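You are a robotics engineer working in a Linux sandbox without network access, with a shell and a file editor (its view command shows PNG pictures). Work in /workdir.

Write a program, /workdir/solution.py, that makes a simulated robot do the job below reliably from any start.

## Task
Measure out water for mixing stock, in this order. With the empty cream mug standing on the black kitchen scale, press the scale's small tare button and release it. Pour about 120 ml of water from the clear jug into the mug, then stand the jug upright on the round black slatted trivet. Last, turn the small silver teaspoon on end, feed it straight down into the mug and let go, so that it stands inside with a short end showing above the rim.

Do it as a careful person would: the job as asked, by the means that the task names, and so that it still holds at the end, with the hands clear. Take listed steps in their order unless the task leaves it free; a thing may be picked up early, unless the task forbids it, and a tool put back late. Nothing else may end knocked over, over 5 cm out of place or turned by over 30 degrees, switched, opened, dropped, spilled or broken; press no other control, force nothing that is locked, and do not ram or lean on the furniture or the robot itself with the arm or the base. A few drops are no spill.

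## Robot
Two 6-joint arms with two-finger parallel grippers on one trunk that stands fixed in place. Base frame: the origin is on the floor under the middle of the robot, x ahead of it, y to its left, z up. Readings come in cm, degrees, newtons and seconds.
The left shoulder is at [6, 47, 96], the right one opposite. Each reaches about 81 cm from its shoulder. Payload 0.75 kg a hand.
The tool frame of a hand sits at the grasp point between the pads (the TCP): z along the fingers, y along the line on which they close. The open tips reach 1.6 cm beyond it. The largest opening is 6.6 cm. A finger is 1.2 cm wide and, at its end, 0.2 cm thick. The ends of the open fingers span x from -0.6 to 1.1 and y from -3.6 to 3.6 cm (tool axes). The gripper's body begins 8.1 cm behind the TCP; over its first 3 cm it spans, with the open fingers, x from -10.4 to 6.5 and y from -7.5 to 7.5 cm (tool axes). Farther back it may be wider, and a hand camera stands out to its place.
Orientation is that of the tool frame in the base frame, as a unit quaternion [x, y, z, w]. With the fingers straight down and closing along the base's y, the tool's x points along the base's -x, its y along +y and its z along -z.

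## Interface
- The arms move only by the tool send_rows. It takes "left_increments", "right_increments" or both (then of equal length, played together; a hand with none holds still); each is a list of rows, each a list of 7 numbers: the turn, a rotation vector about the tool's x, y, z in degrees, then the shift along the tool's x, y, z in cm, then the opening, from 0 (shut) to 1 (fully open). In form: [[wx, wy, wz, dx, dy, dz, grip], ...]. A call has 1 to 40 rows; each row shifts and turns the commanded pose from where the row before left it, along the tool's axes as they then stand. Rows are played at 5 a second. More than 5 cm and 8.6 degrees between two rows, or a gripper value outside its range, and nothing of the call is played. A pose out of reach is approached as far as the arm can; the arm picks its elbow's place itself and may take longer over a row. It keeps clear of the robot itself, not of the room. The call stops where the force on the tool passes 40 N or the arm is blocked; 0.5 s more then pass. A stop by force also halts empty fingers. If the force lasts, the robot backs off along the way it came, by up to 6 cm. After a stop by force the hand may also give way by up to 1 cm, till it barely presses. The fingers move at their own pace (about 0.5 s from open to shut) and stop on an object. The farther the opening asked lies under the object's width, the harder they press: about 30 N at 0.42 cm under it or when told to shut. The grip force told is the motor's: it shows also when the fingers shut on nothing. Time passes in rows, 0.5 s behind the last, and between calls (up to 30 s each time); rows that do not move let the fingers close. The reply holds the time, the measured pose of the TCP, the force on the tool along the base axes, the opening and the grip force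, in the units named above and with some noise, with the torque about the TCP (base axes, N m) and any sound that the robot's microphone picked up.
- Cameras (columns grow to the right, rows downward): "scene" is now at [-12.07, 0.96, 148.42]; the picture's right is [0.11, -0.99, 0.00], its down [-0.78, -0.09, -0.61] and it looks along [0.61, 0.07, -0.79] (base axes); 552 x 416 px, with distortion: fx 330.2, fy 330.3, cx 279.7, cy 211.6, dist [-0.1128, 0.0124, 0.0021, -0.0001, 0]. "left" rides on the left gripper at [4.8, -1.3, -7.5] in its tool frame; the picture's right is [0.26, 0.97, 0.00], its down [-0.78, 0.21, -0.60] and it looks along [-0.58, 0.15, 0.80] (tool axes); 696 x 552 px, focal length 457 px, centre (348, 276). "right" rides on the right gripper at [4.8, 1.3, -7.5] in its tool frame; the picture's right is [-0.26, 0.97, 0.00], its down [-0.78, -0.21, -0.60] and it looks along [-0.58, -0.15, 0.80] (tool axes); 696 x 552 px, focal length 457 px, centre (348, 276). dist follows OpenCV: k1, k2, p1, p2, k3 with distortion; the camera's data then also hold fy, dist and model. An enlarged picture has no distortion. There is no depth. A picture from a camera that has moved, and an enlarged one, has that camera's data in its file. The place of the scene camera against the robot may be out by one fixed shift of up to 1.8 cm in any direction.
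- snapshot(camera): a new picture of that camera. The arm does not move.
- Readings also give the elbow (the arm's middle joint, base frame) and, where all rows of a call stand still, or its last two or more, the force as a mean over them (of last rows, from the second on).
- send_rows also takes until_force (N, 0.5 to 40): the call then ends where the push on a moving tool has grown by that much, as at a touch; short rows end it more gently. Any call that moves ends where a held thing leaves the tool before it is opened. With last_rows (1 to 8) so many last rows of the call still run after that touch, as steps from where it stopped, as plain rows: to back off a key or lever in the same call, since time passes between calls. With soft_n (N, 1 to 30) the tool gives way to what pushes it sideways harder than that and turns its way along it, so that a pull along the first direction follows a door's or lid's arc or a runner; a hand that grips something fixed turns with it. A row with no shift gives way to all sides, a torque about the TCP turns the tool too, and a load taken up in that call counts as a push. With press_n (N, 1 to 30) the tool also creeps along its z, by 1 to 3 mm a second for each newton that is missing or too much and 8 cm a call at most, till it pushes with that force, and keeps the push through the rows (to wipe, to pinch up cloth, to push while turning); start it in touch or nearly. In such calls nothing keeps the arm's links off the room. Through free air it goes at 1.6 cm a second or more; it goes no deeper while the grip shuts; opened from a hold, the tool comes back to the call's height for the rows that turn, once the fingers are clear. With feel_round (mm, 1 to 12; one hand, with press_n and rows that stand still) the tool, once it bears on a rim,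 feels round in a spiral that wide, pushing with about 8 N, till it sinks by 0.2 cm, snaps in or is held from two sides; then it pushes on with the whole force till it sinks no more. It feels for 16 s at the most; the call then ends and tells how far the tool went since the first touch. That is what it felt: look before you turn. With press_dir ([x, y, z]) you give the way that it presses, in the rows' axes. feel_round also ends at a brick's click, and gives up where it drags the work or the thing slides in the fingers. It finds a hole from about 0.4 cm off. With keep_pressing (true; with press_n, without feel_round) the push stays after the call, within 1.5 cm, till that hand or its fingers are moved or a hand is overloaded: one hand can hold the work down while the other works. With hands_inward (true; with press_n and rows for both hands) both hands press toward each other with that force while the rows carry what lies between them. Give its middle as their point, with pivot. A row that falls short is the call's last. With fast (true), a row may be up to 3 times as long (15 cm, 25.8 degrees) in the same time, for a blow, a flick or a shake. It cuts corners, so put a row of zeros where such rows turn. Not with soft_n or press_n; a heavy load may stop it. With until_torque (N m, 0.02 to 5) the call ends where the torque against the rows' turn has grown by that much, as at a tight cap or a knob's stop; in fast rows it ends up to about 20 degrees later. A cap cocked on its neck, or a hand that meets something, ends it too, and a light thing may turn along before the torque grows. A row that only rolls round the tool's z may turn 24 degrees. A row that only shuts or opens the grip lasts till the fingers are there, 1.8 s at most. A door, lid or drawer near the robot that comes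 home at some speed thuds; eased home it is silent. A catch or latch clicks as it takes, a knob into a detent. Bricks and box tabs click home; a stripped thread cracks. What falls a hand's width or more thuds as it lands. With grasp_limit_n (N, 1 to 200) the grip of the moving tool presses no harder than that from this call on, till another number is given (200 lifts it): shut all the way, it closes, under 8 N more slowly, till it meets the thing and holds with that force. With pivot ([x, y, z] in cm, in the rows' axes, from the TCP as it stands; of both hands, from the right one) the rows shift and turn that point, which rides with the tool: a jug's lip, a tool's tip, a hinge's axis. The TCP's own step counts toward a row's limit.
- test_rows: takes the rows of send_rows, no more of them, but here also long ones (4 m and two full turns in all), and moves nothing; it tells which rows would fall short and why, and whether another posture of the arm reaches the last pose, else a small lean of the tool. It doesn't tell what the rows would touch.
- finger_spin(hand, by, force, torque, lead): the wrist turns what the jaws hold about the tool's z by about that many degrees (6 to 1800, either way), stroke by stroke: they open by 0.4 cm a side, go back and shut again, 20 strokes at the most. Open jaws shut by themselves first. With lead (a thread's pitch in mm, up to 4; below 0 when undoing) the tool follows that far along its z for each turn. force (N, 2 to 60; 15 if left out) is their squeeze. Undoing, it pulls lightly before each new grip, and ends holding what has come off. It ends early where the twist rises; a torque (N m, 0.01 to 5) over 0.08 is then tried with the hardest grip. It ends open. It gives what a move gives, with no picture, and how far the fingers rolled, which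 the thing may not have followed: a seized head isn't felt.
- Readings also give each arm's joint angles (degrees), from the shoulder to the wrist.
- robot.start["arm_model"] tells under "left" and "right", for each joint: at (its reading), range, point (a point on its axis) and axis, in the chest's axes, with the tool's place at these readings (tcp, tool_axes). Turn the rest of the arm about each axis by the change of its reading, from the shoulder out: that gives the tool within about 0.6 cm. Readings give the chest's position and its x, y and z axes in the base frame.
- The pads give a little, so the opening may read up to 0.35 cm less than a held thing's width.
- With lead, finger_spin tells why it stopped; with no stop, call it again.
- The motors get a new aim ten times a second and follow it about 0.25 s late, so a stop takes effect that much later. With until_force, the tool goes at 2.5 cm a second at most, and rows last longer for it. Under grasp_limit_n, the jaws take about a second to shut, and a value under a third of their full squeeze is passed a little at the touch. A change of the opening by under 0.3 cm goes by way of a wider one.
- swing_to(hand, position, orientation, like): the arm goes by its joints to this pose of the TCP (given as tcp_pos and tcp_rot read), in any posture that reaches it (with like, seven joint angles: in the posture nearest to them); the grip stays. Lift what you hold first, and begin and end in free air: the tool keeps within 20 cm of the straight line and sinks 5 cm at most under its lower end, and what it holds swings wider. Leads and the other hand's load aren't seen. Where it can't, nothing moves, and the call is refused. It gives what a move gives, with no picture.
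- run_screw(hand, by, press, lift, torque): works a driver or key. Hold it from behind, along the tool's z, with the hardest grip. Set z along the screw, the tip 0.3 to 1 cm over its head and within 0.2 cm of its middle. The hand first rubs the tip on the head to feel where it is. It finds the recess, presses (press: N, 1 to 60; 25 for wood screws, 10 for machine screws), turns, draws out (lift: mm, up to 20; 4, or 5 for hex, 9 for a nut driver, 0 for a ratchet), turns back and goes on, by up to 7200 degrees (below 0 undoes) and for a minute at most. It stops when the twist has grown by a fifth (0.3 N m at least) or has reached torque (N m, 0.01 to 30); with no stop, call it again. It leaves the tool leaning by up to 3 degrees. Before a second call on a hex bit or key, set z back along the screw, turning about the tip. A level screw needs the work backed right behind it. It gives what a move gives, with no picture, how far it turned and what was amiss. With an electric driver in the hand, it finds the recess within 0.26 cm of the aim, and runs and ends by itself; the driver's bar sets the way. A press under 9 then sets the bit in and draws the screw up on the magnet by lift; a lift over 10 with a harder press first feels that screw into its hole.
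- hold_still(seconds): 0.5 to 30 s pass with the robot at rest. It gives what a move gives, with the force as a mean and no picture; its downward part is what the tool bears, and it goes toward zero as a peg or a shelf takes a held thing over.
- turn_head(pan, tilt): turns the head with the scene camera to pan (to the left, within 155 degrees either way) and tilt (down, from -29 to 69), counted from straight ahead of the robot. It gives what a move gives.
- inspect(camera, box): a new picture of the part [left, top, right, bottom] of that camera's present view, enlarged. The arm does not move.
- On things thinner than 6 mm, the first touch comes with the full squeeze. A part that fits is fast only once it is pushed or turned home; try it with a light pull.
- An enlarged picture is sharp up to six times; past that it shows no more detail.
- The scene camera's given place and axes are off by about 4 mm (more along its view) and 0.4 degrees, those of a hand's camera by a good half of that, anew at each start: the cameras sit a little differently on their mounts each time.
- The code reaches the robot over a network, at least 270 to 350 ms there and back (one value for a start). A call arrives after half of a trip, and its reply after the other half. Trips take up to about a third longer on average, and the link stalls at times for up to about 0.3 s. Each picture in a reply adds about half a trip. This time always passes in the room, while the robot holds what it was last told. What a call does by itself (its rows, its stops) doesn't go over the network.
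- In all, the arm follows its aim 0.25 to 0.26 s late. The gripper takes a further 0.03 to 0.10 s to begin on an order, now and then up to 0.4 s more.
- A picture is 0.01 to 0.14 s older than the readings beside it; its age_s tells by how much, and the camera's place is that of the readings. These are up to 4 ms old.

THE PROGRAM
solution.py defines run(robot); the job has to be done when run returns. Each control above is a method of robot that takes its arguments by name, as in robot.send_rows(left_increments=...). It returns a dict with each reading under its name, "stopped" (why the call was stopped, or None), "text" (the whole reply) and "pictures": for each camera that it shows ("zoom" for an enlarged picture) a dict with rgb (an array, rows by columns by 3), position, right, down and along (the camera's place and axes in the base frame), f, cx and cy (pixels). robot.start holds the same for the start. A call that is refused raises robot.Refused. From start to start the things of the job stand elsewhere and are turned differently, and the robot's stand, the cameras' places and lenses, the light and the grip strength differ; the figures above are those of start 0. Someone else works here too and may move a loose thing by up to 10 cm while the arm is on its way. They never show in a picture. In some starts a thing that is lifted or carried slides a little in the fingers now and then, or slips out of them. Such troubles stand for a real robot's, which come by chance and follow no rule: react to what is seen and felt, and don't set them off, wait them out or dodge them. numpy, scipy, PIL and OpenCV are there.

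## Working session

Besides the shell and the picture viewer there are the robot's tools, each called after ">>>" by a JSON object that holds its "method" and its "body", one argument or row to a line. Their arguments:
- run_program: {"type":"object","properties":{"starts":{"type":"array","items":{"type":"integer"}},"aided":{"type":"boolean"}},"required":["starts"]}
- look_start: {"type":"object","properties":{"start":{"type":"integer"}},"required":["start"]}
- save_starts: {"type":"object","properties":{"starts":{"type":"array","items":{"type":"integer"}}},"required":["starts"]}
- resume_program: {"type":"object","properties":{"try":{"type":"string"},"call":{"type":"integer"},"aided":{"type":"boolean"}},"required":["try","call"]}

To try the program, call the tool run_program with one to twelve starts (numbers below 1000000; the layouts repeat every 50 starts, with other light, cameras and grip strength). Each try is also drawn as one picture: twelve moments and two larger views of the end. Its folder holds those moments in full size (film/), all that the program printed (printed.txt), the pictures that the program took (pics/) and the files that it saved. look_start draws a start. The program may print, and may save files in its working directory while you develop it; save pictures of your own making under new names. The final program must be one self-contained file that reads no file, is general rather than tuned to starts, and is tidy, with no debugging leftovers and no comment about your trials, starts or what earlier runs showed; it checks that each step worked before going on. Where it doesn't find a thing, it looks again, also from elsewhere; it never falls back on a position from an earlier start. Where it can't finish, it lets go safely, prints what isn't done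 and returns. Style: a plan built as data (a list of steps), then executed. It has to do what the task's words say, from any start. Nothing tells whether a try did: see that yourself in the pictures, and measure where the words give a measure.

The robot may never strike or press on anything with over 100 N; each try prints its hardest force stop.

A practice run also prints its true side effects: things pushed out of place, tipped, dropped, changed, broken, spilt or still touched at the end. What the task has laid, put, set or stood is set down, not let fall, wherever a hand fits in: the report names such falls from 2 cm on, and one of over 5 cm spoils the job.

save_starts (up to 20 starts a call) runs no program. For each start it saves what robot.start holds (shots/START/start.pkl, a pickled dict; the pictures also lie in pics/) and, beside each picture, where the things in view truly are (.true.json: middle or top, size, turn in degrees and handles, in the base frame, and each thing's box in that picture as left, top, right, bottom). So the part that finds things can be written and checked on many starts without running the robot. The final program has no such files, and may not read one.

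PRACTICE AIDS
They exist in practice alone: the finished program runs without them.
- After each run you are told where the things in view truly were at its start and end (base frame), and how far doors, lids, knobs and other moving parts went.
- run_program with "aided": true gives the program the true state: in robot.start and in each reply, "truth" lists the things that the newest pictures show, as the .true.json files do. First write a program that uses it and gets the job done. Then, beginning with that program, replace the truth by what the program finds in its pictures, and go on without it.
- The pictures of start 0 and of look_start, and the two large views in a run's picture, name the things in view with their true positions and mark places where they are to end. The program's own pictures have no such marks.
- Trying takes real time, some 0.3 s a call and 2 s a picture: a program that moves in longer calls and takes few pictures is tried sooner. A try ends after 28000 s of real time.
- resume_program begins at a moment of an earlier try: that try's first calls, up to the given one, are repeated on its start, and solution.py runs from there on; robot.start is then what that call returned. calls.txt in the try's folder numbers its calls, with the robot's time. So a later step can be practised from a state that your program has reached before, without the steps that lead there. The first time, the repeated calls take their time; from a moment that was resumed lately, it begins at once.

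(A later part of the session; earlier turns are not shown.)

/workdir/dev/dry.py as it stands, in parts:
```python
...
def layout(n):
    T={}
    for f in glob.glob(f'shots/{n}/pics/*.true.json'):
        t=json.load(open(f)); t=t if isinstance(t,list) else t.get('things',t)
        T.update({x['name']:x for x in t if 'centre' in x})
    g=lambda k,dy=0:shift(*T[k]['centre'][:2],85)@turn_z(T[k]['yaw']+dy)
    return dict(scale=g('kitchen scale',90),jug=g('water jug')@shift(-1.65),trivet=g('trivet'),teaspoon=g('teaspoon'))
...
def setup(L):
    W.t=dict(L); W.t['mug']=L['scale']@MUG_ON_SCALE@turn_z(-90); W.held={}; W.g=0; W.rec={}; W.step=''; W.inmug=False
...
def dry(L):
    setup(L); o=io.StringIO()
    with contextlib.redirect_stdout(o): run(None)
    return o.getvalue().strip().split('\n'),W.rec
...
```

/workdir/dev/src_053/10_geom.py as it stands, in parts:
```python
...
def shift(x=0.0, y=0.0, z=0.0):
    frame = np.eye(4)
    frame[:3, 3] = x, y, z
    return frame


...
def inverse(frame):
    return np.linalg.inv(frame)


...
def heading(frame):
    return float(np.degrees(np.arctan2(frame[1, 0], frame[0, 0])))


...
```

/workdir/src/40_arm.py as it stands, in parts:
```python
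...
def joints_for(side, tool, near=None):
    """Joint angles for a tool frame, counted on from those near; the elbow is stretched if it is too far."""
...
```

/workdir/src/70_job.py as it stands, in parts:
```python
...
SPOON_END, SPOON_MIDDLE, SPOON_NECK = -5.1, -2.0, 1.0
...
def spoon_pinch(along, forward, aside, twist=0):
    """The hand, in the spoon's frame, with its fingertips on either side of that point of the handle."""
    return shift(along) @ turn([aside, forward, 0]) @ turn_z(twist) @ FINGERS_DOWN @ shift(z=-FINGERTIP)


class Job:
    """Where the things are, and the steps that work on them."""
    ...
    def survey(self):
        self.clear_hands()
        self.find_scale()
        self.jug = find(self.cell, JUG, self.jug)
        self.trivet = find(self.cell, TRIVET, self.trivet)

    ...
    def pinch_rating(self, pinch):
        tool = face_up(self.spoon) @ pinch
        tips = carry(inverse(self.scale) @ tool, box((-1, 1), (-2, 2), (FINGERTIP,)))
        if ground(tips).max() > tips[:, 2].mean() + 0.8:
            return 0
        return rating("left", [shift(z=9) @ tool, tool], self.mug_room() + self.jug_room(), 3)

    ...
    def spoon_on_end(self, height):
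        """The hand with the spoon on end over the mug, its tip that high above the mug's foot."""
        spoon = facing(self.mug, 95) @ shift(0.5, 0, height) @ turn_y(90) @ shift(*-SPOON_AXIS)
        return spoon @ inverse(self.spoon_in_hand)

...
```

>>> {"method": "run_program", "body": {
  "starts": [254,220,4,151,59,319,343,227,229,233,264,271],
  "aided": true
}}

```text
start 254: the program ran to its end; ended at 10 s after 7 calls; force stops 0; side effects: none; picture: runs/059_start254/film.png
truly, at the start (base frame, cm): kitchen scale tare button middle [35.4, -3.0, 86.9], slid to -0.0 (shut 0.0, open 0.2); water jug middle [40.9, -20.9, 92.2], turned 125.0 degrees; mug middle [45.8, 0.7, 91.5], turned -90.0 degrees; trivet middle [64.4, -24.9, 85.9], turned 173.0 degrees; teaspoon middle [31.5, 27.3, 85.7], turned 77.0 degrees; kitchen scale middle [44.0, 2.5, 85.9], turned -90.0 degrees
truly, at the end (base frame, cm): kitchen scale tare button middle [35.4, -3.0, 86.9], slid to -0.0 (shut 0.0, open 0.2); water jug middle [40.9, -20.9, 92.2], turned 125.0 degrees; mug middle [45.8, 0.7, 91.5], turned -90.0 degrees; trivet middle [64.4, -24.9, 85.9], turned 173.0 degrees; teaspoon middle [40.5, 27.5, 85.7], turned 77.0 degrees; kitchen scale middle [44.0, 2.5, 85.9], turned -90.0 degrees; packet drawer middle [52.6, 4.5, 73.7], slid to 0.0 (shut 0.0, open 33.0)
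truly, parts that move: kitchen scale tare button slides from 0 (shut) to 2 (open) mm: -0 at the start, -0 to -0 on the way, -0 at the end; heat knob turns from 0 (shut) to -250 (open) degrees: -0 at the start, -0 to -0 on the way, -0 at the end; packet drawer slides from 0 (shut) to 330 (open) mm: 0 at the start, 0 to 0 on the way, 0 at the end
the hand's camera does not show the thing where it was

start 220: the program ran to its end; ended at 258 s after 149 calls; force stops 7, the hardest at 56 N; side effects: none; picture: runs/059_start220/film.png
truly, at the start (base frame, cm): kitchen scale tare button middle [30.4, 10.0, 86.9], slid to -0.0 (shut 0.0, open 0.2); water jug middle [38.1, -14.1, 92.2], turned -74.0 degrees; mug middle [40.8, 13.7, 91.5], turned -90.0 degrees; trivet middle [59.3, -13.0, 85.9], turned 178.0 degrees; teaspoon middle [28.5, 43.6, 85.7], turned 45.0 degrees; kitchen scale middle [39.0, 15.5, 85.9], turned -90.0 degrees; sponge middle [64.0, -55.0, 92.6]
truly, at the end (base frame, cm): kitchen scale tare button middle [30.4, 10.0, 86.9], slid to -0.0 (shut 0.0, open 0.2); water jug middle [38.1, -14.1, 92.2], turned -74.0 degrees; mug middle [40.8, 13.7, 91.5], turned -90.0 degrees; trivet middle [59.3, -13.0, 85.9], turned 178.0 degrees; teaspoon middle [28.8, 42.9, 85.7], turned 30.0 degrees; kitchen scale middle [39.0, 15.5, 85.9], turned -90.0 degrees; heat knob middle [53.0, 45.8, 88.2], turned to -0.0 degrees (shut 0.0, open -250.0); packet drawer middle [47.6, 14.5, 73.7], slid to 0.0 (shut 0.0, open 33.0); sponge middle [64.0, -55.0, 92.6]; utensil drawer middle [47.6, 75.5, 73.7], slid to 0.0 (shut 0.0, open 33.0)
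truly, parts that move: kitchen scale tare button slides from 0 (shut) to 2 (open) mm: -0 at the start, -0 to -0 on the way, -0 at the end; heat knob turns from 0 (shut) to -250 (open) degrees: -0 at the start, -0 to -0 on the way, -0 at the end; packet drawer slides from 0 (shut) to 330 (open) mm: 0 at the start, 0 to 0 on the way, 0 at the end; utensil drawer slides from 0 (shut) to 330 (open) mm: 0 at the start, 0 to 0 on the way, 0 at the end
R -4.5 4 3.0 0 w 0.78
R -5.1 4 3.0 0 w 0.78
R -5.1 -4 3.0 0 w 0.83
R -4.5 -4 3.0 0 w 0.77
R -4.5 4 -3.0 0 w 0.82
R -5.1 4 -3.0 0 w 0.78
R -5.1 -4 3.0 0 w 0.78
R -4.5 -4 3.0 0 w 0.77
R -4.5 4 3.0 0 w 0.82
R -5.1 4 3.0 0 w 0.15
R -4.5 -4 3.0 0 w 0.7
R -5.1 -4 3.0 0 w 0.82
R -4.5 4 3.0 0 w 0.75
R -5.1 4 3.0 0 w 0.46
R -4.5 -4 -3.0 0 w 0.78
R -5.1 -4 -3.0 0 w 0.77

start 4: the program ran to its end; ended at 42 s after 27 calls; force stops 0; side effects: none; picture: runs/059_start4/film.png
truly, at the start (base frame, cm): kitchen scale tare button middle [35.4, -3.0, 86.9], slid to -0.0 (shut 0.0, open 0.2); water jug middle [40.9, -20.9, 92.2], turned 125.0 degrees; mug middle [45.8, 0.7, 91.5], turned -90.0 degrees; trivet middle [64.4, -24.9, 85.9], turned 173.0 degrees; teaspoon middle [31.5, 27.3, 85.7], turned 77.0 degrees; kitchen scale middle [44.0, 2.5, 85.9], turned -90.0 degrees
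truly, at the end (base frame, cm): kitchen scale tare button middle [35.4, -3.0, 86.9], slid to -0.0 (shut 0.0, open 0.2); water jug middle [40.9, -20.9, 92.2], turned 125.0 degrees; mug middle [45.8, 0.7, 91.5], turned -90.0 degrees; trivet middle [64.4, -24.9, 85.9], turned 173.0 degrees; teaspoon middle [32.7, 26.8, 85.7], turned 62.0 degrees; kitchen scale middle [44.0, 2.5, 85.9], turned -90.0 degrees; heat knob middle [58.0, 35.8, 88.2], turned to -0.0 degrees (shut 0.0, open -250.0); packet drawer middle [52.6, 4.5, 73.7], slid to 0.0 (shut 0.0, open 33.0)
truly, parts that move: kitchen scale tare button slides from 0 (shut) to 2 (open) mm: -0 at the start, -0 to -0 on the way, -0 at the end; heat knob turns from 0 (shut) to -250 (open) degrees: -0 at the start, -0 to -0 on the way, -0 at the end; packet drawer slides from 0 (shut) to 330 (open) mm: 0 at the start, 0 to 0 on the way, 0 at the end
R -5.1 4 -3.0 0 w 0.0
R -4.5 4 -3.0 0 w 0.13
the hand's camera does not show the thing where it was

start 151: the program ran to its end; ended at 250 s after 150 calls; force stops 0; side effects: none; picture: runs/059_start151/film.png
truly, at the start (base frame, cm): kitchen scale tare button middle [25.4, 0.9, 86.9], slid to -0.0 (shut 0.0, open 0.2); water jug middle [25.9, -18.6, 92.2], turned -77.0 degrees; mug middle [35.8, 4.6, 91.5], turned -90.0 degrees; trivet middle [54.0, -18.9, 85.9], turned 10.0 degrees; teaspoon middle [23.3, 24.4, 85.7], turned -61.0 degrees; kitchen scale middle [34.0, 6.4, 85.9], turned -90.0 degrees
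truly, at the end (base frame, cm): kitchen scale tare button middle [25.4, 0.9, 86.9], slid to -0.0 (shut 0.0, open 0.2); water jug middle [25.9, -18.6, 92.2], turned -77.0 degrees; mug middle [35.8, 4.6, 91.5], turned -90.0 degrees; trivet middle [54.0, -18.9, 85.9], turned 10.0 degrees; teaspoon middle [23.7, 25.1, 85.7], turned -71.0 degrees; kitchen scale middle [34.0, 6.4, 85.9], turned -90.0 degrees; heat knob middle [48.0, 40.8, 88.2], turned to -0.0 degrees (shut 0.0, open -250.0); packet drawer middle [42.6, 9.5, 73.7], slid to 0.0 (shut 0.0, open 33.0); hot plate middle [63.6, 40.8, 88.7], turned -90.0 degrees
truly, parts that move: kitchen scale tare button slides from 0 (shut) to 2 (open) mm: -0 at the start, -0 to -0 on the way, -0 at the end; heat knob turns from 0 (shut) to -250 (open) degrees: -0 at the start, -0 to -0 on the way, -0 at the end; packet drawer slides from 0 (shut) to 330 (open) mm: 0 at the start, 0 to 0 on the way, 0 at the end
R -5.1 4 3.0 0 w 0.8
R -4.5 4 3.0 0 w 0.77
R -5.1 -4 3.0 0 w 0.81
R -4.5 -4 3.0 0 w 0.76
R -5.1 4 3.0 0 w 0.83
R -4.5 4 3.0 0 w 0.76
R -4.5 -4 -3.0 0 w 0.76
R -5.1 -4 -3.0 0 w 0.78
R -5.1 4 -3.0 0 w 0.81
R -4.5 4 -3.0 0 w 0.73
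R -4.5 -4 -3.0 0 w 0.74
R -5.1 -4 -3.0 0 w 0.81
R -4.5 4 -3.0 0 w 0.78
R -5.1 4 -3.0 0 w 0.8
R -4.5 -4 -3.0 0 w 0.76
R -5.1 -4 -3.0 0 w 0.81

start 59: the program ran to its end; ended at 73 s after 44 calls; force stops 1, the hardest at 52 N; side effects: none; picture: runs/059_start59/film.png
truly, at the start (base frame, cm): kitchen scale tare button middle [30.4, 2.5, 86.9], slid to -0.0 (shut 0.0, open 0.2); water jug middle [35.1, -22.6, 92.2], turned -87.0 degrees; mug middle [40.8, 6.2, 91.5], turned -90.0 degrees; trivet middle [54.4, -15.7, 85.9], turned 173.0 degrees; teaspoon middle [29.5, 34.9, 85.7], turned 21.0 degrees; kitchen scale middle [39.0, 8.0, 85.9], turned -90.0 degrees; heat knob middle [53.0, 40.8, 88.2], turned to -0.0 degrees (shut 0.0, open -250.0)
truly, at the end (base frame, cm): kitchen scale tare button middle [30.4, 2.5, 86.9], slid to -0.0 (shut 0.0, open 0.2); water jug middle [35.1, -22.6, 92.2], turned -87.0 degrees; mug middle [40.8, 6.2, 91.5], turned -90.0 degrees; trivet middle [54.4, -15.7, 85.9], turned 173.0 degrees; teaspoon middle [28.4, 36.9, 85.7], turned 35.0 degrees; heat knob middle [53.0, 40.8, 88.2], turned to -0.0 degrees (shut 0.0, open -250.0); kitchen scale middle [39.0, 8.0, 85.9], turned -90.0 degrees; packet drawer middle [47.6, 9.5, 73.7], slid to 0.0 (shut 0.0, open 33.0); hot plate middle [68.6, 40.8, 88.7], turned -90.0 degrees
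truly, parts that move: kitchen scale tare button slides from 0 (shut) to 2 (open) mm: -0 at the start, -0 to -0 on the way, -0 at the end; heat knob turns from 0 (shut) to -250 (open) degrees: -0 at the start, -0 to -0 on the way, -0 at the end; packet drawer slides from 0 (shut) to 330 (open) mm: 0 at the start, 0 to 0 on the way, 0 at the end; utensil drawer slides from 0 (shut) to 330 (open) mm: 0 at the start, 0 to 0 on the way, 0 at the end
R -5.1 4 3.0 0 w 0.84
R -4.5 4 3.0 0 w 0.79
R -5.1 -4 -3.0 0 w 0.82
R -4.5 -4 -3.0 0 w 0.72
the hand's camera does not show the thing where it was

start 319: the program ran to its end; ended at 82 s after 50 calls; force stops 0; side effects: none; picture: runs/059_start319/film.png
truly, at the start (base frame, cm): kitchen scale tare button middle [23.6, 1.5, 86.9], slid to -0.0 (shut 0.0, open 0.2); water jug middle [32.4, -19.3, 92.2], turned 87.0 degrees; mug middle [34.0, 5.2, 91.5], turned -90.0 degrees; trivet middle [56.2, -17.2, 85.9], turned 94.0 degrees; teaspoon middle [34.5, 30.2, 85.7], turned 134.0 degrees; kitchen scale middle [32.2, 7.0, 85.9], turned -90.0 degrees
truly, at the end (base frame, cm): kitchen scale tare button middle [23.6, 1.5, 86.9], slid to -0.0 (shut 0.0, open 0.2); water jug middle [32.4, -19.3, 92.2], turned 87.0 degrees; mug middle [34.0, 5.2, 91.5], turned -90.0 degrees; trivet middle [56.2, -17.2, 85.9], turned 94.0 degrees; teaspoon middle [32.9, 29.6, 85.7], turned 107.0 degrees; kitchen scale middle [32.2, 7.0, 85.9], turned -90.0 degrees; packet drawer middle [47.6, 14.5, 73.7], slid to 0.0 (shut 0.0, open 33.0); heat knob middle [53.0, 45.8, 88.2], turned to -0.0 degrees (shut 0.0, open -250.0); hot plate middle [68.6, 45.8, 88.7], turned -90.0 degrees; cooking pot middle [70.0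, 45.0, 97.3], turned -105.0 degrees; shrimp middle [74.3, 48.4, 93.4], turned -87.0 degrees; fork middle [70.7, 2.0, 86.1], turned -82.0 degrees; tomato half middle [80.6, 26.6, 86.1]; red onion wedge middle [80.8, 30.7, 86.0], turned 148.0 degrees
truly, parts that move: kitchen scale tare button slides from 0 (shut) to 2 (open) mm: -0 at the start, -0 to -0 on the way, -0 at the end; heat knob turns from 0 (shut) to -250 (open) degrees: -0 at the start, -0 to -0 on the way, -0 at the end; packet drawer slides from 0 (shut) to 330 (open) mm: 0 at the start, 0 to 0 on the way, 0 at the end
R -5.1 4 3.0 -15 w 0.81
R -4.5 4 3.0 15 w 0.81
R -5.1 -4 3.0 -15 w 0.0
R -4.5 -4 3.0 15 w 0.0
the hand's camera does not show the thing where it was

start 343: the program ran to its end; ended at 43 s after 25 calls; force stops 0; side effects: none; picture: runs/059_start343/film.png
truly, at the start (base frame, cm): kitchen scale tare button middle [30.4, 3.3, 86.9], slid to -0.0 (shut 0.0, open 0.2); water jug middle [36.5, -20.0, 92.2], turned -129.0 degrees; mug middle [40.8, 7.0, 91.5], turned -90.0 degrees; trivet middle [57.1, -18.9, 85.9], turned -2.0 degrees; teaspoon middle [44.3, 24.4, 85.7], turned 166.0 degrees; kitchen scale middle [39.0, 8.8, 85.9], turned -90.0 degrees; sponge middle [64.0, -60.0, 92.6]
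truly, at the end (base frame, cm): kitchen scale tare button middle [30.4, 3.3, 86.9], slid to -0.0 (shut 0.0, open 0.2); water jug middle [36.5, -20.0, 92.2], turned -129.0 degrees; mug middle [40.8, 7.0, 91.5], turned -90.0 degrees; trivet middle [57.1, -18.9, 85.9], turned -2.0 degrees; teaspoon middle [44.1, 24.5, 85.7], turned 174.0 degrees; heat knob middle [53.0, 40.8, 88.2], turned to -0.0 degrees (shut 0.0, open -250.0); kitchen scale middle [39.0, 8.8, 85.9], turned -90.0 degrees; packet drawer middle [47.6, 9.5, 73.7], slid to 0.0 (shut 0.0, open 33.0); hot plate middle [68.6, 40.8, 88.7], turned -90.0 degrees; cooking pot middle [70.0, 40.0, 97.3], turned -105.0 degrees; tomato half middle [80.6, 21.6, 86.1]; red onion wedge middle [80.8, 25.8, 86.0], turned 148.0 degrees; fork middle [77.5, 3.8, 86.1], turned -82.0 degrees; green pepper middle [86.1, 24.8, 87.6], turned 62.0 degrees; sponge middle [64.0, -60.0, 92.6]
truly, parts that move: kitchen scale tare button slides from 0 (shut) to 2 (open) mm: -0 at the start, -0 to -0 on the way, -0 at the end; heat knob turns from 0 (shut) to -250 (open) degrees: -0 at the start, -0 to -0 on the way, -0 at the end; packet drawer slides from 0 (shut) to 330 (open) mm: 0 at the start, 0 to 0 on the way, 0 at the end
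R -5.1 4 3.0 15 w 0.2
R -4.5 4 3.0 -15 w 0.0
the hand's camera does not show the thing where it was

start 227: the program ran to its end; ended at 164 s after 91 calls; force stops 0; side effects: none; picture: runs/059_start227/film.png
truly, at the start (base frame, cm): kitchen scale tare button middle [30.4, 5.1, 86.9], slid to -0.0 (shut 0.0, open 0.2); water jug middle [33.5, -10.7, 92.2], turned 178.0 degrees; mug middle [40.8, 8.8, 91.5], turned -90.0 degrees; trivet middle [56.3, -14.7, 85.9], turned 172.0 degrees; teaspoon middle [32.0, 44.2, 85.7], turned 151.0 degrees; kitchen scale middle [39.0, 10.6, 85.9], turned -90.0 degrees; sponge middle [64.0, -55.0, 92.6]
truly, at the end (base frame, cm): kitchen scale tare button middle [30.4, 5.1, 86.9], slid to -0.0 (shut 0.0, open 0.2); water jug middle [33.5, -10.7, 92.2], turned 178.0 degrees; mug middle [40.8, 8.8, 91.5], turned -90.0 degrees; trivet middle [56.3, -14.7, 85.9], turned 172.0 degrees; teaspoon middle [37.4, 47.0, 85.7], turned 99.0 degrees; heat knob middle [53.0, 45.8, 88.2], turned to -0.0 degrees (shut 0.0, open -250.0); hot plate middle [68.6, 45.8, 88.7], turned -90.0 degrees; kitchen scale middle [39.0, 10.6, 85.9], turned -90.0 degrees; cooking pot middle [70.0, 45.0, 97.3], turned -105.0 degrees; packet drawer middle [47.6, 14.5, 73.7], slid to 0.0 (shut 0.0, open 33.0); shrimp middle [74.3, 48.5, 93.4], turned -87.0 degrees; utensil drawer middle [47.6, 75.5, 73.7], slid to 0.0 (shut 0.0, open 33.0); sausage slice middle [75.6, 50.6, 93.8], turned -43.0 degrees; sponge middle [64.0, -55.0, 92.6]; red onion wedge middle [80.8, 30.8, 86.0], turned 148.0 degrees
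truly, parts that move: kitchen scale tare button slides from 0 (shut) to 2 (open) mm: -0 at the start, -0 to -0 on the way, -0 at the end; heat knob turns from 0 (shut) to -250 (open) degrees: -0 at the start, -0 to -0 on the way, -0 at the end; packet drawer slides from 0 (shut) to 330 (open) mm: 0 at the start, 0 to 0 on the way, 0 at the end; utensil drawer slides from 0 (shut) to 330 (open) mm: 0 at the start, 0 to 0 on the way, 0 at the end
R -5.1 4 3.0 -15 w 0.83
R -4.5 4 3.0 15 w 0.31
R -5.1 -4 3.0 -15 w 0.81
R -4.5 -4 3.0 15 w 0.16
R -5.1 4 3.0 -15 w 0.75
R -4.5 4 3.0 15 w 0.13
R -5.1 -4 -3.0 -15 w 0.81
R -4.5 -4 -3.0 15 w 0.74
R -4.5 4 3.0 -15 w 0.72
the hand's camera does not show the thing where it was

start 229: the program ran to its end; ended at 43 s after 25 calls; force stops 0; side effects: none; picture: runs/059_start229/film.png
truly, at the start (base frame, cm): kitchen scale tare button middle [25.4, -3.3, 86.9], slid to -0.0 (shut 0.0, open 0.2); water jug middle [26.6, -19.1, 92.2], turned -106.0 degrees; mug middle [35.8, 0.4, 91.5], turned -90.0 degrees; trivet middle [51.5, -28.3, 85.9], turned 177.0 degrees; teaspoon middle [28.4, 20.4, 85.7], turned 106.0 degrees; mug top [35.8, 2.2, 87.5], turned -90.0 degrees; kitchen scale middle [34.0, 2.2, 85.9], turned -90.0 degrees; heat knob middle [48.0, 35.8, 88.2], turned to -0.0 degrees (shut 0.0, open -250.0)
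truly, at the end (base frame, cm): kitchen scale tare button middle [25.4, -3.3, 86.9], slid to -0.0 (shut 0.0, open 0.2); water jug middle [26.6, -19.1, 92.2], turned -106.0 degrees; mug middle [35.8, 0.4, 91.5], turned -90.0 degrees; trivet middle [51.5, -28.3, 85.9], turned 177.0 degrees; teaspoon middle [30.4, 20.5, 85.7], turned 87.0 degrees; kitchen scale middle [34.0, 2.2, 85.9], turned -90.0 degrees; packet drawer middle [42.6, 4.5, 73.7], slid to 0.0 (shut 0.0, open 33.0); hot plate middle [63.6, 35.8, 88.7], turned -90.0 degrees; cooking pot middle [65.0, 35.0, 97.3], turned -105.0 degrees; shrimp middle [69.3, 38.5, 93.4], turned -87.0 degrees
truly, parts that move: kitchen scale tare button slides from 0 (shut) to 2 (open) mm: -0 at the start, -0 to -0 on the way, -0 at the end; heat knob turns from 0 (shut) to -250 (open) degrees: -0 at the start, -0 to -0 on the way, -0 at the end; packet drawer slides from 0 (shut) to 330 (open) mm: 0 at the start, 0 to 0 on the way, 0 at the end
R -5.1 4 3.0 -15 w 0.81
R -4.5 4 3.0 15 w 0.14
the hand's camera does not show the thing where it was

start 233: the program ran to its end; ended at 176 s after 104 calls; force stops 0; side effects: none; picture: runs/059_start233/film.png
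truly, at the start (base frame, cm): kitchen scale tare button middle [21.8, -3.5, 86.9], slid to -0.0 (shut 0.0, open 0.2); water jug middle [29.5, -15.6, 92.2], turned 1.0 degrees; mug middle [32.2, 0.2, 91.5], turned -90.0 degrees; trivet middle [52.3, -18.5, 85.9], turned 99.0 degrees; teaspoon middle [35.3, 29.9, 85.7], turned 61.0 degrees; mug top [32.2, 2.0, 87.5], turned -90.0 degrees; kitchen scale middle [30.4, 2.0, 85.9], turned -90.0 degrees
truly, at the end (base frame, cm): kitchen scale tare button middle [21.8, -3.5, 86.9], slid to -0.0 (shut 0.0, open 0.2); water jug middle [29.5, -15.6, 92.2], turned 1.0 degrees; mug middle [32.2, 0.2, 91.5], turned -90.0 degrees; trivet middle [52.3, -18.5, 85.9], turned 99.0 degrees; teaspoon middle [32.9, 30.8, 85.7], turned 60.0 degrees; mug top [32.2, 2.0, 87.5], turned -90.0 degrees; kitchen scale middle [30.4, 2.0, 85.9], turned -90.0 degrees; packet drawer middle [42.6, 9.5, 73.7], slid to 0.0 (shut 0.0, open 33.0); hot plate middle [63.6, 40.8, 88.7], turned -90.0 degrees; cooking pot middle [65.0, 40.0, 97.3], turned -105.0 degrees; shrimp middle [69.3, 43.4, 93.4], turned -87.0 degrees; sausage slice middle [70.6, 45.6, 93.8], turned -43.0 degrees
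truly, parts that move: kitchen scale tare button slides from 0 (shut) to 2 (open) mm: -0 at the start, -0 to -0 on the way, -0 at the end; heat knob turns from 0 (shut) to -250 (open) degrees: -0 at the start, -0 to -0 on the way, -0 at the end; packet drawer slides from 0 (shut) to 330 (open) mm: 0 at the start, 0 to 0 on the way, 0 at the end
R -4.5 4 3.0 -15 w 0.79
R -5.1 4 3.0 15 w 0.81
R -5.1 -4 -3.0 -15 w 0.79
R -4.5 -4 -3.0 15 w 0.75
R -4.5 4 -3.0 -15 w 0.81
R -5.1 4 -3.0 15 w 0.81
R -4.5 -4 -3.0 -15 w 0.15
R -5.1 -4 -3.0 15 w 0.18
R -4.5 4 3.0 -15 w 0.7
R -5.1 4 3.0 15 w 0.15
the hand's camera does not show the thing where it was

start 264: the program ran to its end; ended at 60 s after 32 calls; force stops 0; side effects: none; picture: runs/059_start264/film.png
truly, at the start (base frame, cm): kitchen scale tare button middle [30.4, 1.5, 86.9], slid to -0.0 (shut 0.0, open 0.2); water jug middle [38.2, -22.0, 92.2], turned 106.0 degrees; mug middle [40.8, 5.2, 91.5], turned -90.0 degrees; trivet middle [62.5, -0.4, 85.9], turned -101.0 degrees; teaspoon middle [29.0, 38.6, 85.7], turned 156.0 degrees; kitchen scale middle [39.0, 7.0, 85.9], turned -90.0 degrees; heat knob middle [53.0, 35.8, 88.2], turned to -0.0 degrees (shut 0.0, open -250.0); sponge middle [64.0, -65.0, 92.6]
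truly, at the end (base frame, cm): kitchen scale tare button middle [30.4, 1.5, 86.9], slid to -0.0 (shut 0.0, open 0.2); water jug middle [38.2, -22.0, 92.2], turned 106.0 degrees; mug middle [40.8, 5.2, 91.5], turned -90.0 degrees; trivet middle [62.5, -0.4, 85.9], turned -101.0 degrees; teaspoon middle [28.9, 38.2, 85.7], turned 155.0 degrees; heat knob middle [53.0, 35.8, 88.2], turned to -0.0 degrees (shut 0.0, open -250.0); kitchen scale middle [39.0, 7.0, 85.9], turned -90.0 degrees; utensil drawer middle [47.6, 65.5, 73.7], slid to 0.0 (shut 0.0, open 33.0); hot plate middle [68.6, 35.8, 88.7], turned -90.0 degrees; packet drawer middle [47.6, 4.5, 73.7], slid to 0.0 (shut 0.0, open 33.0); cooking pot middle [70.0, 35.0, 97.3], turned -105.0 degrees; shrimp middle [74.3, 38.5, 93.4], turned -87.0 degrees; sausage slice middle [75.6, 40.6, 93.8], turned -43.0 degrees; sponge middle [64.0, -65.0, 92.6]
truly, parts that move: kitchen scale tare button slides from 0 (shut) to 2 (open) mm: -0 at the start, -0 to -0 on the way, -0 at the end; heat knob turns from 0 (shut) to -250 (open) degrees: -0 at the start, -0 to -0 on the way, -0 at the end; utensil drawer slides from 0 (shut) to 330 (open) mm: 0 at the start, 0 to 0 on the way, 0 at the end; packet drawer slides from 0 (shut) to 330 (open) mm: 0 at the start, 0 to 0 on the way, 0 at the end
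R -4.5 4 -3.0 -15 w 0.82
R -5.1 4 -3.0 15 w 0.82
R -4.5 -4 3.0 -15 w 0.17
the hand's camera does not show the thing where it was

start 271: the program ran to its end; ended at 12 s after 6 calls; force stops 0; side effects: none; picture: runs/059_start271/film.png
truly, at the start (base frame, cm): kitchen scale tare button middle [35.4, -1.8, 86.9], slid to -0.0 (shut 0.0, open 0.2); water jug middle [43.2, -24.4, 92.2], turned -119.0 degrees; mug middle [45.8, 1.9, 91.5], turned -90.0 degrees; trivet middle [65.7, -25.3, 85.9], turned -107.0 degrees; teaspoon middle [42.7, 20.6, 85.7], turned 127.0 degrees; kitchen scale middle [44.0, 3.7, 85.9], turned -90.0 degrees
truly, at the end (base frame, cm): kitchen scale tare button middle [35.4, -1.8, 86.9], slid to -0.0 (shut 0.0, open 0.2); water jug middle [43.2, -24.4, 92.2], turned -119.0 degrees; mug middle [45.8, 1.9, 91.5], turned -90.0 degrees; trivet middle [65.7, -25.3, 85.9], turned -107.0 degrees; teaspoon middle [50.5, 19.0, 85.7], turned 120.0 degrees; kitchen scale middle [44.0, 3.7, 85.9], turned -90.0 degrees; packet drawer middle [52.6, 4.5, 73.7], slid to 0.0 (shut 0.0, open 33.0); heat knob middle [58.0, 35.8, 88.2], turned to -0.0 degrees (shut 0.0, open -250.0); hot plate middle [73.6, 35.8, 88.7], turned -90.0 degrees; cooking pot middle [75.0, 35.0, 97.3], turned -105.0 degrees; shrimp middle [79.3, 38.5, 93.4], turned -87.0 degrees; tomato half middle [85.6, 16.6, 86.1]; red onion wedge middle [85.8, 20.8, 86.0], turned 148.0 degrees; fork middle [82.5, -1.3, 86.1], turned -82.0 degrees
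truly, parts that move: kitchen scale tare button slides from 0 (shut) to 2 (open) mm: -0 at the start, -0 to -0 on the way, -0 at the end; heat knob turns from 0 (shut) to -250 (open) degrees: -0 at the start, -0 to -0 on the way, -0 at the end; packet drawer slides from 0 (shut) to 330 (open) mm: 0 at the start, 0 to 0 on the way, 0 at the end
the hand's camera does not show the thing where it was
```

```bash
cd /workdir && for s in 220 59 4; do echo == $s; grep -A3 "left rows 20 " runs/059_start$s/log.txt | grep "left rows" | sed -E 's/ q \[[^]]*\]//; s/stopped in row . \(left hand\): the force on the tool passed its limit at (.. N).*/STOP \1/' | awk '/rows 20/{printf "\n"} {sub(/.*left rows/,""); printf "%s |", $0}' | sed -E 's/pos \[[^,]*,[^,]*, ([0-9.]*)\]/z\1/g' | cut -c1-220; done; cat > dev/t26.py <<'E'
exec(open('dev/dry.py').read().split("if __name__")[0])
rows=[]
for n in range(50):
    L=layout(n); setup(L); j=Job(None); j.survey(); j.jug=shift(z=1.8)@L['trivet']; j.spoon=L['teaspoon']
    j.spoon_in_hand=inverse(spoon_pinch(SPOON_END,0,0))
    r=j.pinch_rating(spoon_pinch(SPOON_END,0,0))
    if r<15 or n<2: print(n,round(heading(j.spoon)),round(r,1),joints_for('left',j.spoon@spoon_pinch(SPOON_END,0,0)).round(),joints_for('left',j.spoon_on_end(3)).round())
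E
OMP_NUM_THREADS=1 python3 dev/t26.py
```

```text
== 220

 20 z86.76 F [-1.6, -0.6, 15.3] w 2.77   | 1 z86.76 F [-1.2, -1.8, 5.5] w 2.79   | 3 z86.75 F [1.3, -1.7, 3.3] w 0.78   | 3 z86.76 F [-1.5, 1.8, 16.2] w 2.82   |
 20 z86.76 F [1.4, -0.1, 10.4] w 2.75   | 3 z86.72 F [-1.9, 0.4, 4.1] w 0.78   | 3 z86.77 F [-9.5, 9.8, 29.4] w 2.65   | 1 z86.95 F [0.7, -0.2, -10.2] w 2.99   |
 20 z86.78 F [-2.7, 3.2, 12.3] w 2.81   | 1 z86.78 F [-2.3, 2.2, 6.6] w 2.81   | 3 z86.75 F [-2.2, 1.5, 6.1] w 0.83   | 3 z86.79 F [1.9, -0.4, 5.8] w 2.99   |
 20 z86.75 F [1.8, -0.1, 11.2] w 2.82   | 3 z86.73 F [1.8, -3.9, 0.8] w 0.77 STOP 51 N | 3 z86.73 F [1.9, -1.8, -1.1] w 0.77   | 3 z86.78 F [6.1, -1.2, 0.3] w 2.92   |
 20 z86.8 F [0.7, 1.4, 10.3] w 2.74   | 3 z86.74 F [0.4, -0.8, 4.0] w 0.82   | 3 z86.78 F [-7.1, 8.5, 24.4] w 2.7   | 1 z86.99 F [2.5, 0.7, -11.1] w 3.01   |
 20 z86.78 F [-2.1, -0.8, 10.1] w 2.79   | 3 z86.74 F [0.5, -2.0, 7.8] w 0.78   | 3 z86.78 F [-6.2, 6.2, 26.3] w 2.69   | 1 z86.95 F [2.1, 0.3, -12.0] w 2.99   |
 20 z86.77 F [-7.1, -0.1, 12.9] w 2.79   | 1 z86.77 F [-6.2, 0.5, 8.3] w 2.79   | 3 z86.7 F [-2.1, -1.6, -1.1] w 1.21 STOP 56 N | 3 z86.71 F [-2.1, -1.0, 0.0] w 0.78   |
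 20 z86.76 F [-1.0, 0.0, 6.7] w 2.79   | 3 z86.71 F [1.6, -3.1, 0.2] w 0.77 STOP 48 N | 3 z86.71 F [1.4, -2.2, -0.8] w 0.77   | 3 z86.74 F [5.1, -1.0, -0.2] w 2.96   |
 20 z86.78 F [-2.5, 1.5, 10.8] w 2.74   | 3 z86.71 F [-0.9, 1.5, 8.1] w 0.82   | 3 z86.77 F [1.2, -2.1, 0.7] w 2.11 STOP 50 N | 3 z86.82 F [-3.1, 5.0, 7.1] w 2.87   |
 20 z86.78 F [-1.7, -1.4, 11.4] w 2.79   | 3 z86.72 F [1.6, 1.0, 6.0] w 0.15   | 3 z86.8 F [-5.1, 7.0, 18.6] w 2.77   | 1 z86.99 F [2.5, 0.9, -11.4] w 2.96   |
 20 z86.77 F [1.9, 0.1, 10.2] w 2.75   | 3 z86.72 F [2.3, -3.3, -0.2] w 0.7 STOP 48 N | 3 z86.72 F [1.6, -3.5, -0.7] w 0.7   | 3 z86.76 F [3.2, -3.4, -2.0] w 2.96   |
 20 z86.65 F [-2.3, 0.8, 11.8] w 2.75   | 3 z86.7 F [-0.8, -2.0, 6.2] w 0.78 STOP 40 N | 3 z86.71 F [-5.3, 1.3, 1.0] w 0.82   | 3 z86.72 F [-3.9, 0.0, 1.9] w 3.03   |
 20 z86.77 F [-4.8, 0.6, 10.0] w 2.79   | 3 z86.75 F [0.8, -0.3, 6.6] w 0.75   | 3 z86.76 F [-9.4, 8.1, 19.6] w 2.75   | 1 z86.95 F [1.5, -0.1, -12.4] w 2.96   |
 20 z86.77 F [-1.4, -0.1, 10.3] w 2.72   | 3 z86.85 F [-4.3, 0.9, 15.8] w 0.46   | 3 z86.78 F [1.0, -1.1, 14.5] w 2.91   | 1 z86.95 F [3.6, -2.4, -10.3] w 2.96   |
 20 z86.72 F [-2.0, 0.9, 7.0] w 2.75   | 3 z86.72 F [1.7, 2.0, 13.0] w 0.78   | 3 z86.72 F [0.6, -0.1, 7.3] w 2.98   | 1 z86.99 F [2.4, -3.7, -11.1] w 2.98   |
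 20 z86.66 F [0.5, 0.5, 10.8] w 2.75   | 3 z86.67 F [1.0, -0.5, 1.3] w 1.53 STOP 40 N | 3 z86.68 F [1.1, -2.1, 2.5] w 0.77   | 3 z86.68 F [-1.0, 0.6, 1.4] w 2.98   |
== 59

 20 z86.64 F [3.1, -2.1, 11.8] w 2.76   | 3 z86.61 F [3.4, -1.9, 9.2] w 0.84   | 3 z86.66 F [-0.3, 4.5, 12.6] w 2.66   | 1 z86.71 F [1.3, 1.3, -9.2] w 3.02   |
 20 z86.62 F [3.0, -1.6, 11.7] w 2.78   | 3 z86.58 F [3.8, -1.4, 9.3] w 0.79   | 3 z86.66 F [-1.8, 5.6, 13.9] w 2.64   | 1 z86.7 F [-2.8, 3.0, -9.5] w 3.0   |
 20 z86.73 F [2.3, 0.7, 11.4] w 2.78   | 3 z86.61 F [-2.3, 1.2, 3.0] w 0.82 STOP 52 N | 3 z86.62 F [-0.6, 1.1, 1.3] w 0.82   | 3 z86.7 F [-1.4, 1.1, 1.3] w 3.0   |
 20 z86.73 F [-1.8, 1.2, 6.9] w 2.83   | 3 z86.73 F [-0.8, 1.4, 8.5] w 0.72   | 3 z86.8 F [-1.0, 2.8, 0.3] w 2.98   | 1 z86.96 F [-1.0, 0.1, -13.0] w 2.98   |
== 4

 20 z86.61 F [3.9, -4.9, 8.8] w 2.77   | 3 z86.7 F [2.4, -1.8, 8.9] w 0.0   | 3 z86.65 F [0.5, 0.4, 5.7] w 2.99   | 1 z86.69 F [-0.7, 1.8, -5.8] w 2.99   |
 20 z86.64 F [0.8, 0.0, 9.3] w 2.77   | 3 z86.61 F [2.0, -3.0, 6.4] w 0.13   | 3 z86.65 F [-1.6, 1.2, 11.2] w 2.95   | 1 z86.7 F [-3.7, 3.9, -4.2] w 3.04   |
0 -70 22 [ -9. -16. 147.  -0.  48.  61.] [ -29.   11.  127. -116.   68.  -37.]
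1 -61 22 [-51.  -9. 141.  -0.  48.  10.] [ -35.   14.  122. -121.   64.  -36.]
2 151 -11.4 [-30.  22.  98.  -0.  60. 179.] [ -30.   20.  112. -115.   65.  -42.]
5 146 0.2 [ -29.   33.   79.    0.   68. -175.] [ -23.   24.  105. -108.   69.  -47.]
10 176 11.5 [-21.  14. 111.  -0.  55. 163.] [ -42.   16.  119. -127.   59.  -34.]
12 136 6.5 [ -33.   27.   89.    0.   64. -169.] [ -39.   26.  102. -120.   57.  -43.]
14 156 -5.2 [ -21.    1.  129.    0.   50. -177.] [ -30.   20.  113. -115.   65.  -42.]
19 134 8.4 [ -33.   14.  110.    0.   56. -167.] [ -36.   12.  126. -122.   64.  -35.]
21 127 10.5 [ -37.   35.   76.    0.   69. -164.] [ -30.   29.   97. -112.   62.  -48.]
22 163 2.6 [-25.  26.  92.  -0.  62. 172.] [ -39.   19.  114. -124.   59.  -37.]
27 151 14.2 [ -10.    3.  126.    0.   51. -161.] [ -25.   18.  117. -112.   69.  -42.]
30 148 0.7 [ -26.   34.   77.    0.   69. -174.] [ -22.   24.  105. -108.   70.  -47.]
36 115 11.6 [ -48.   19.  103.    0.   58. -163.] [ -33.   22.  109. -118.   62.  -42.]
43 166 9.9 [-29.  33.  78.  -0.  68. 165.] [ -27.   19.  115. -113.   67.  -42.]
```

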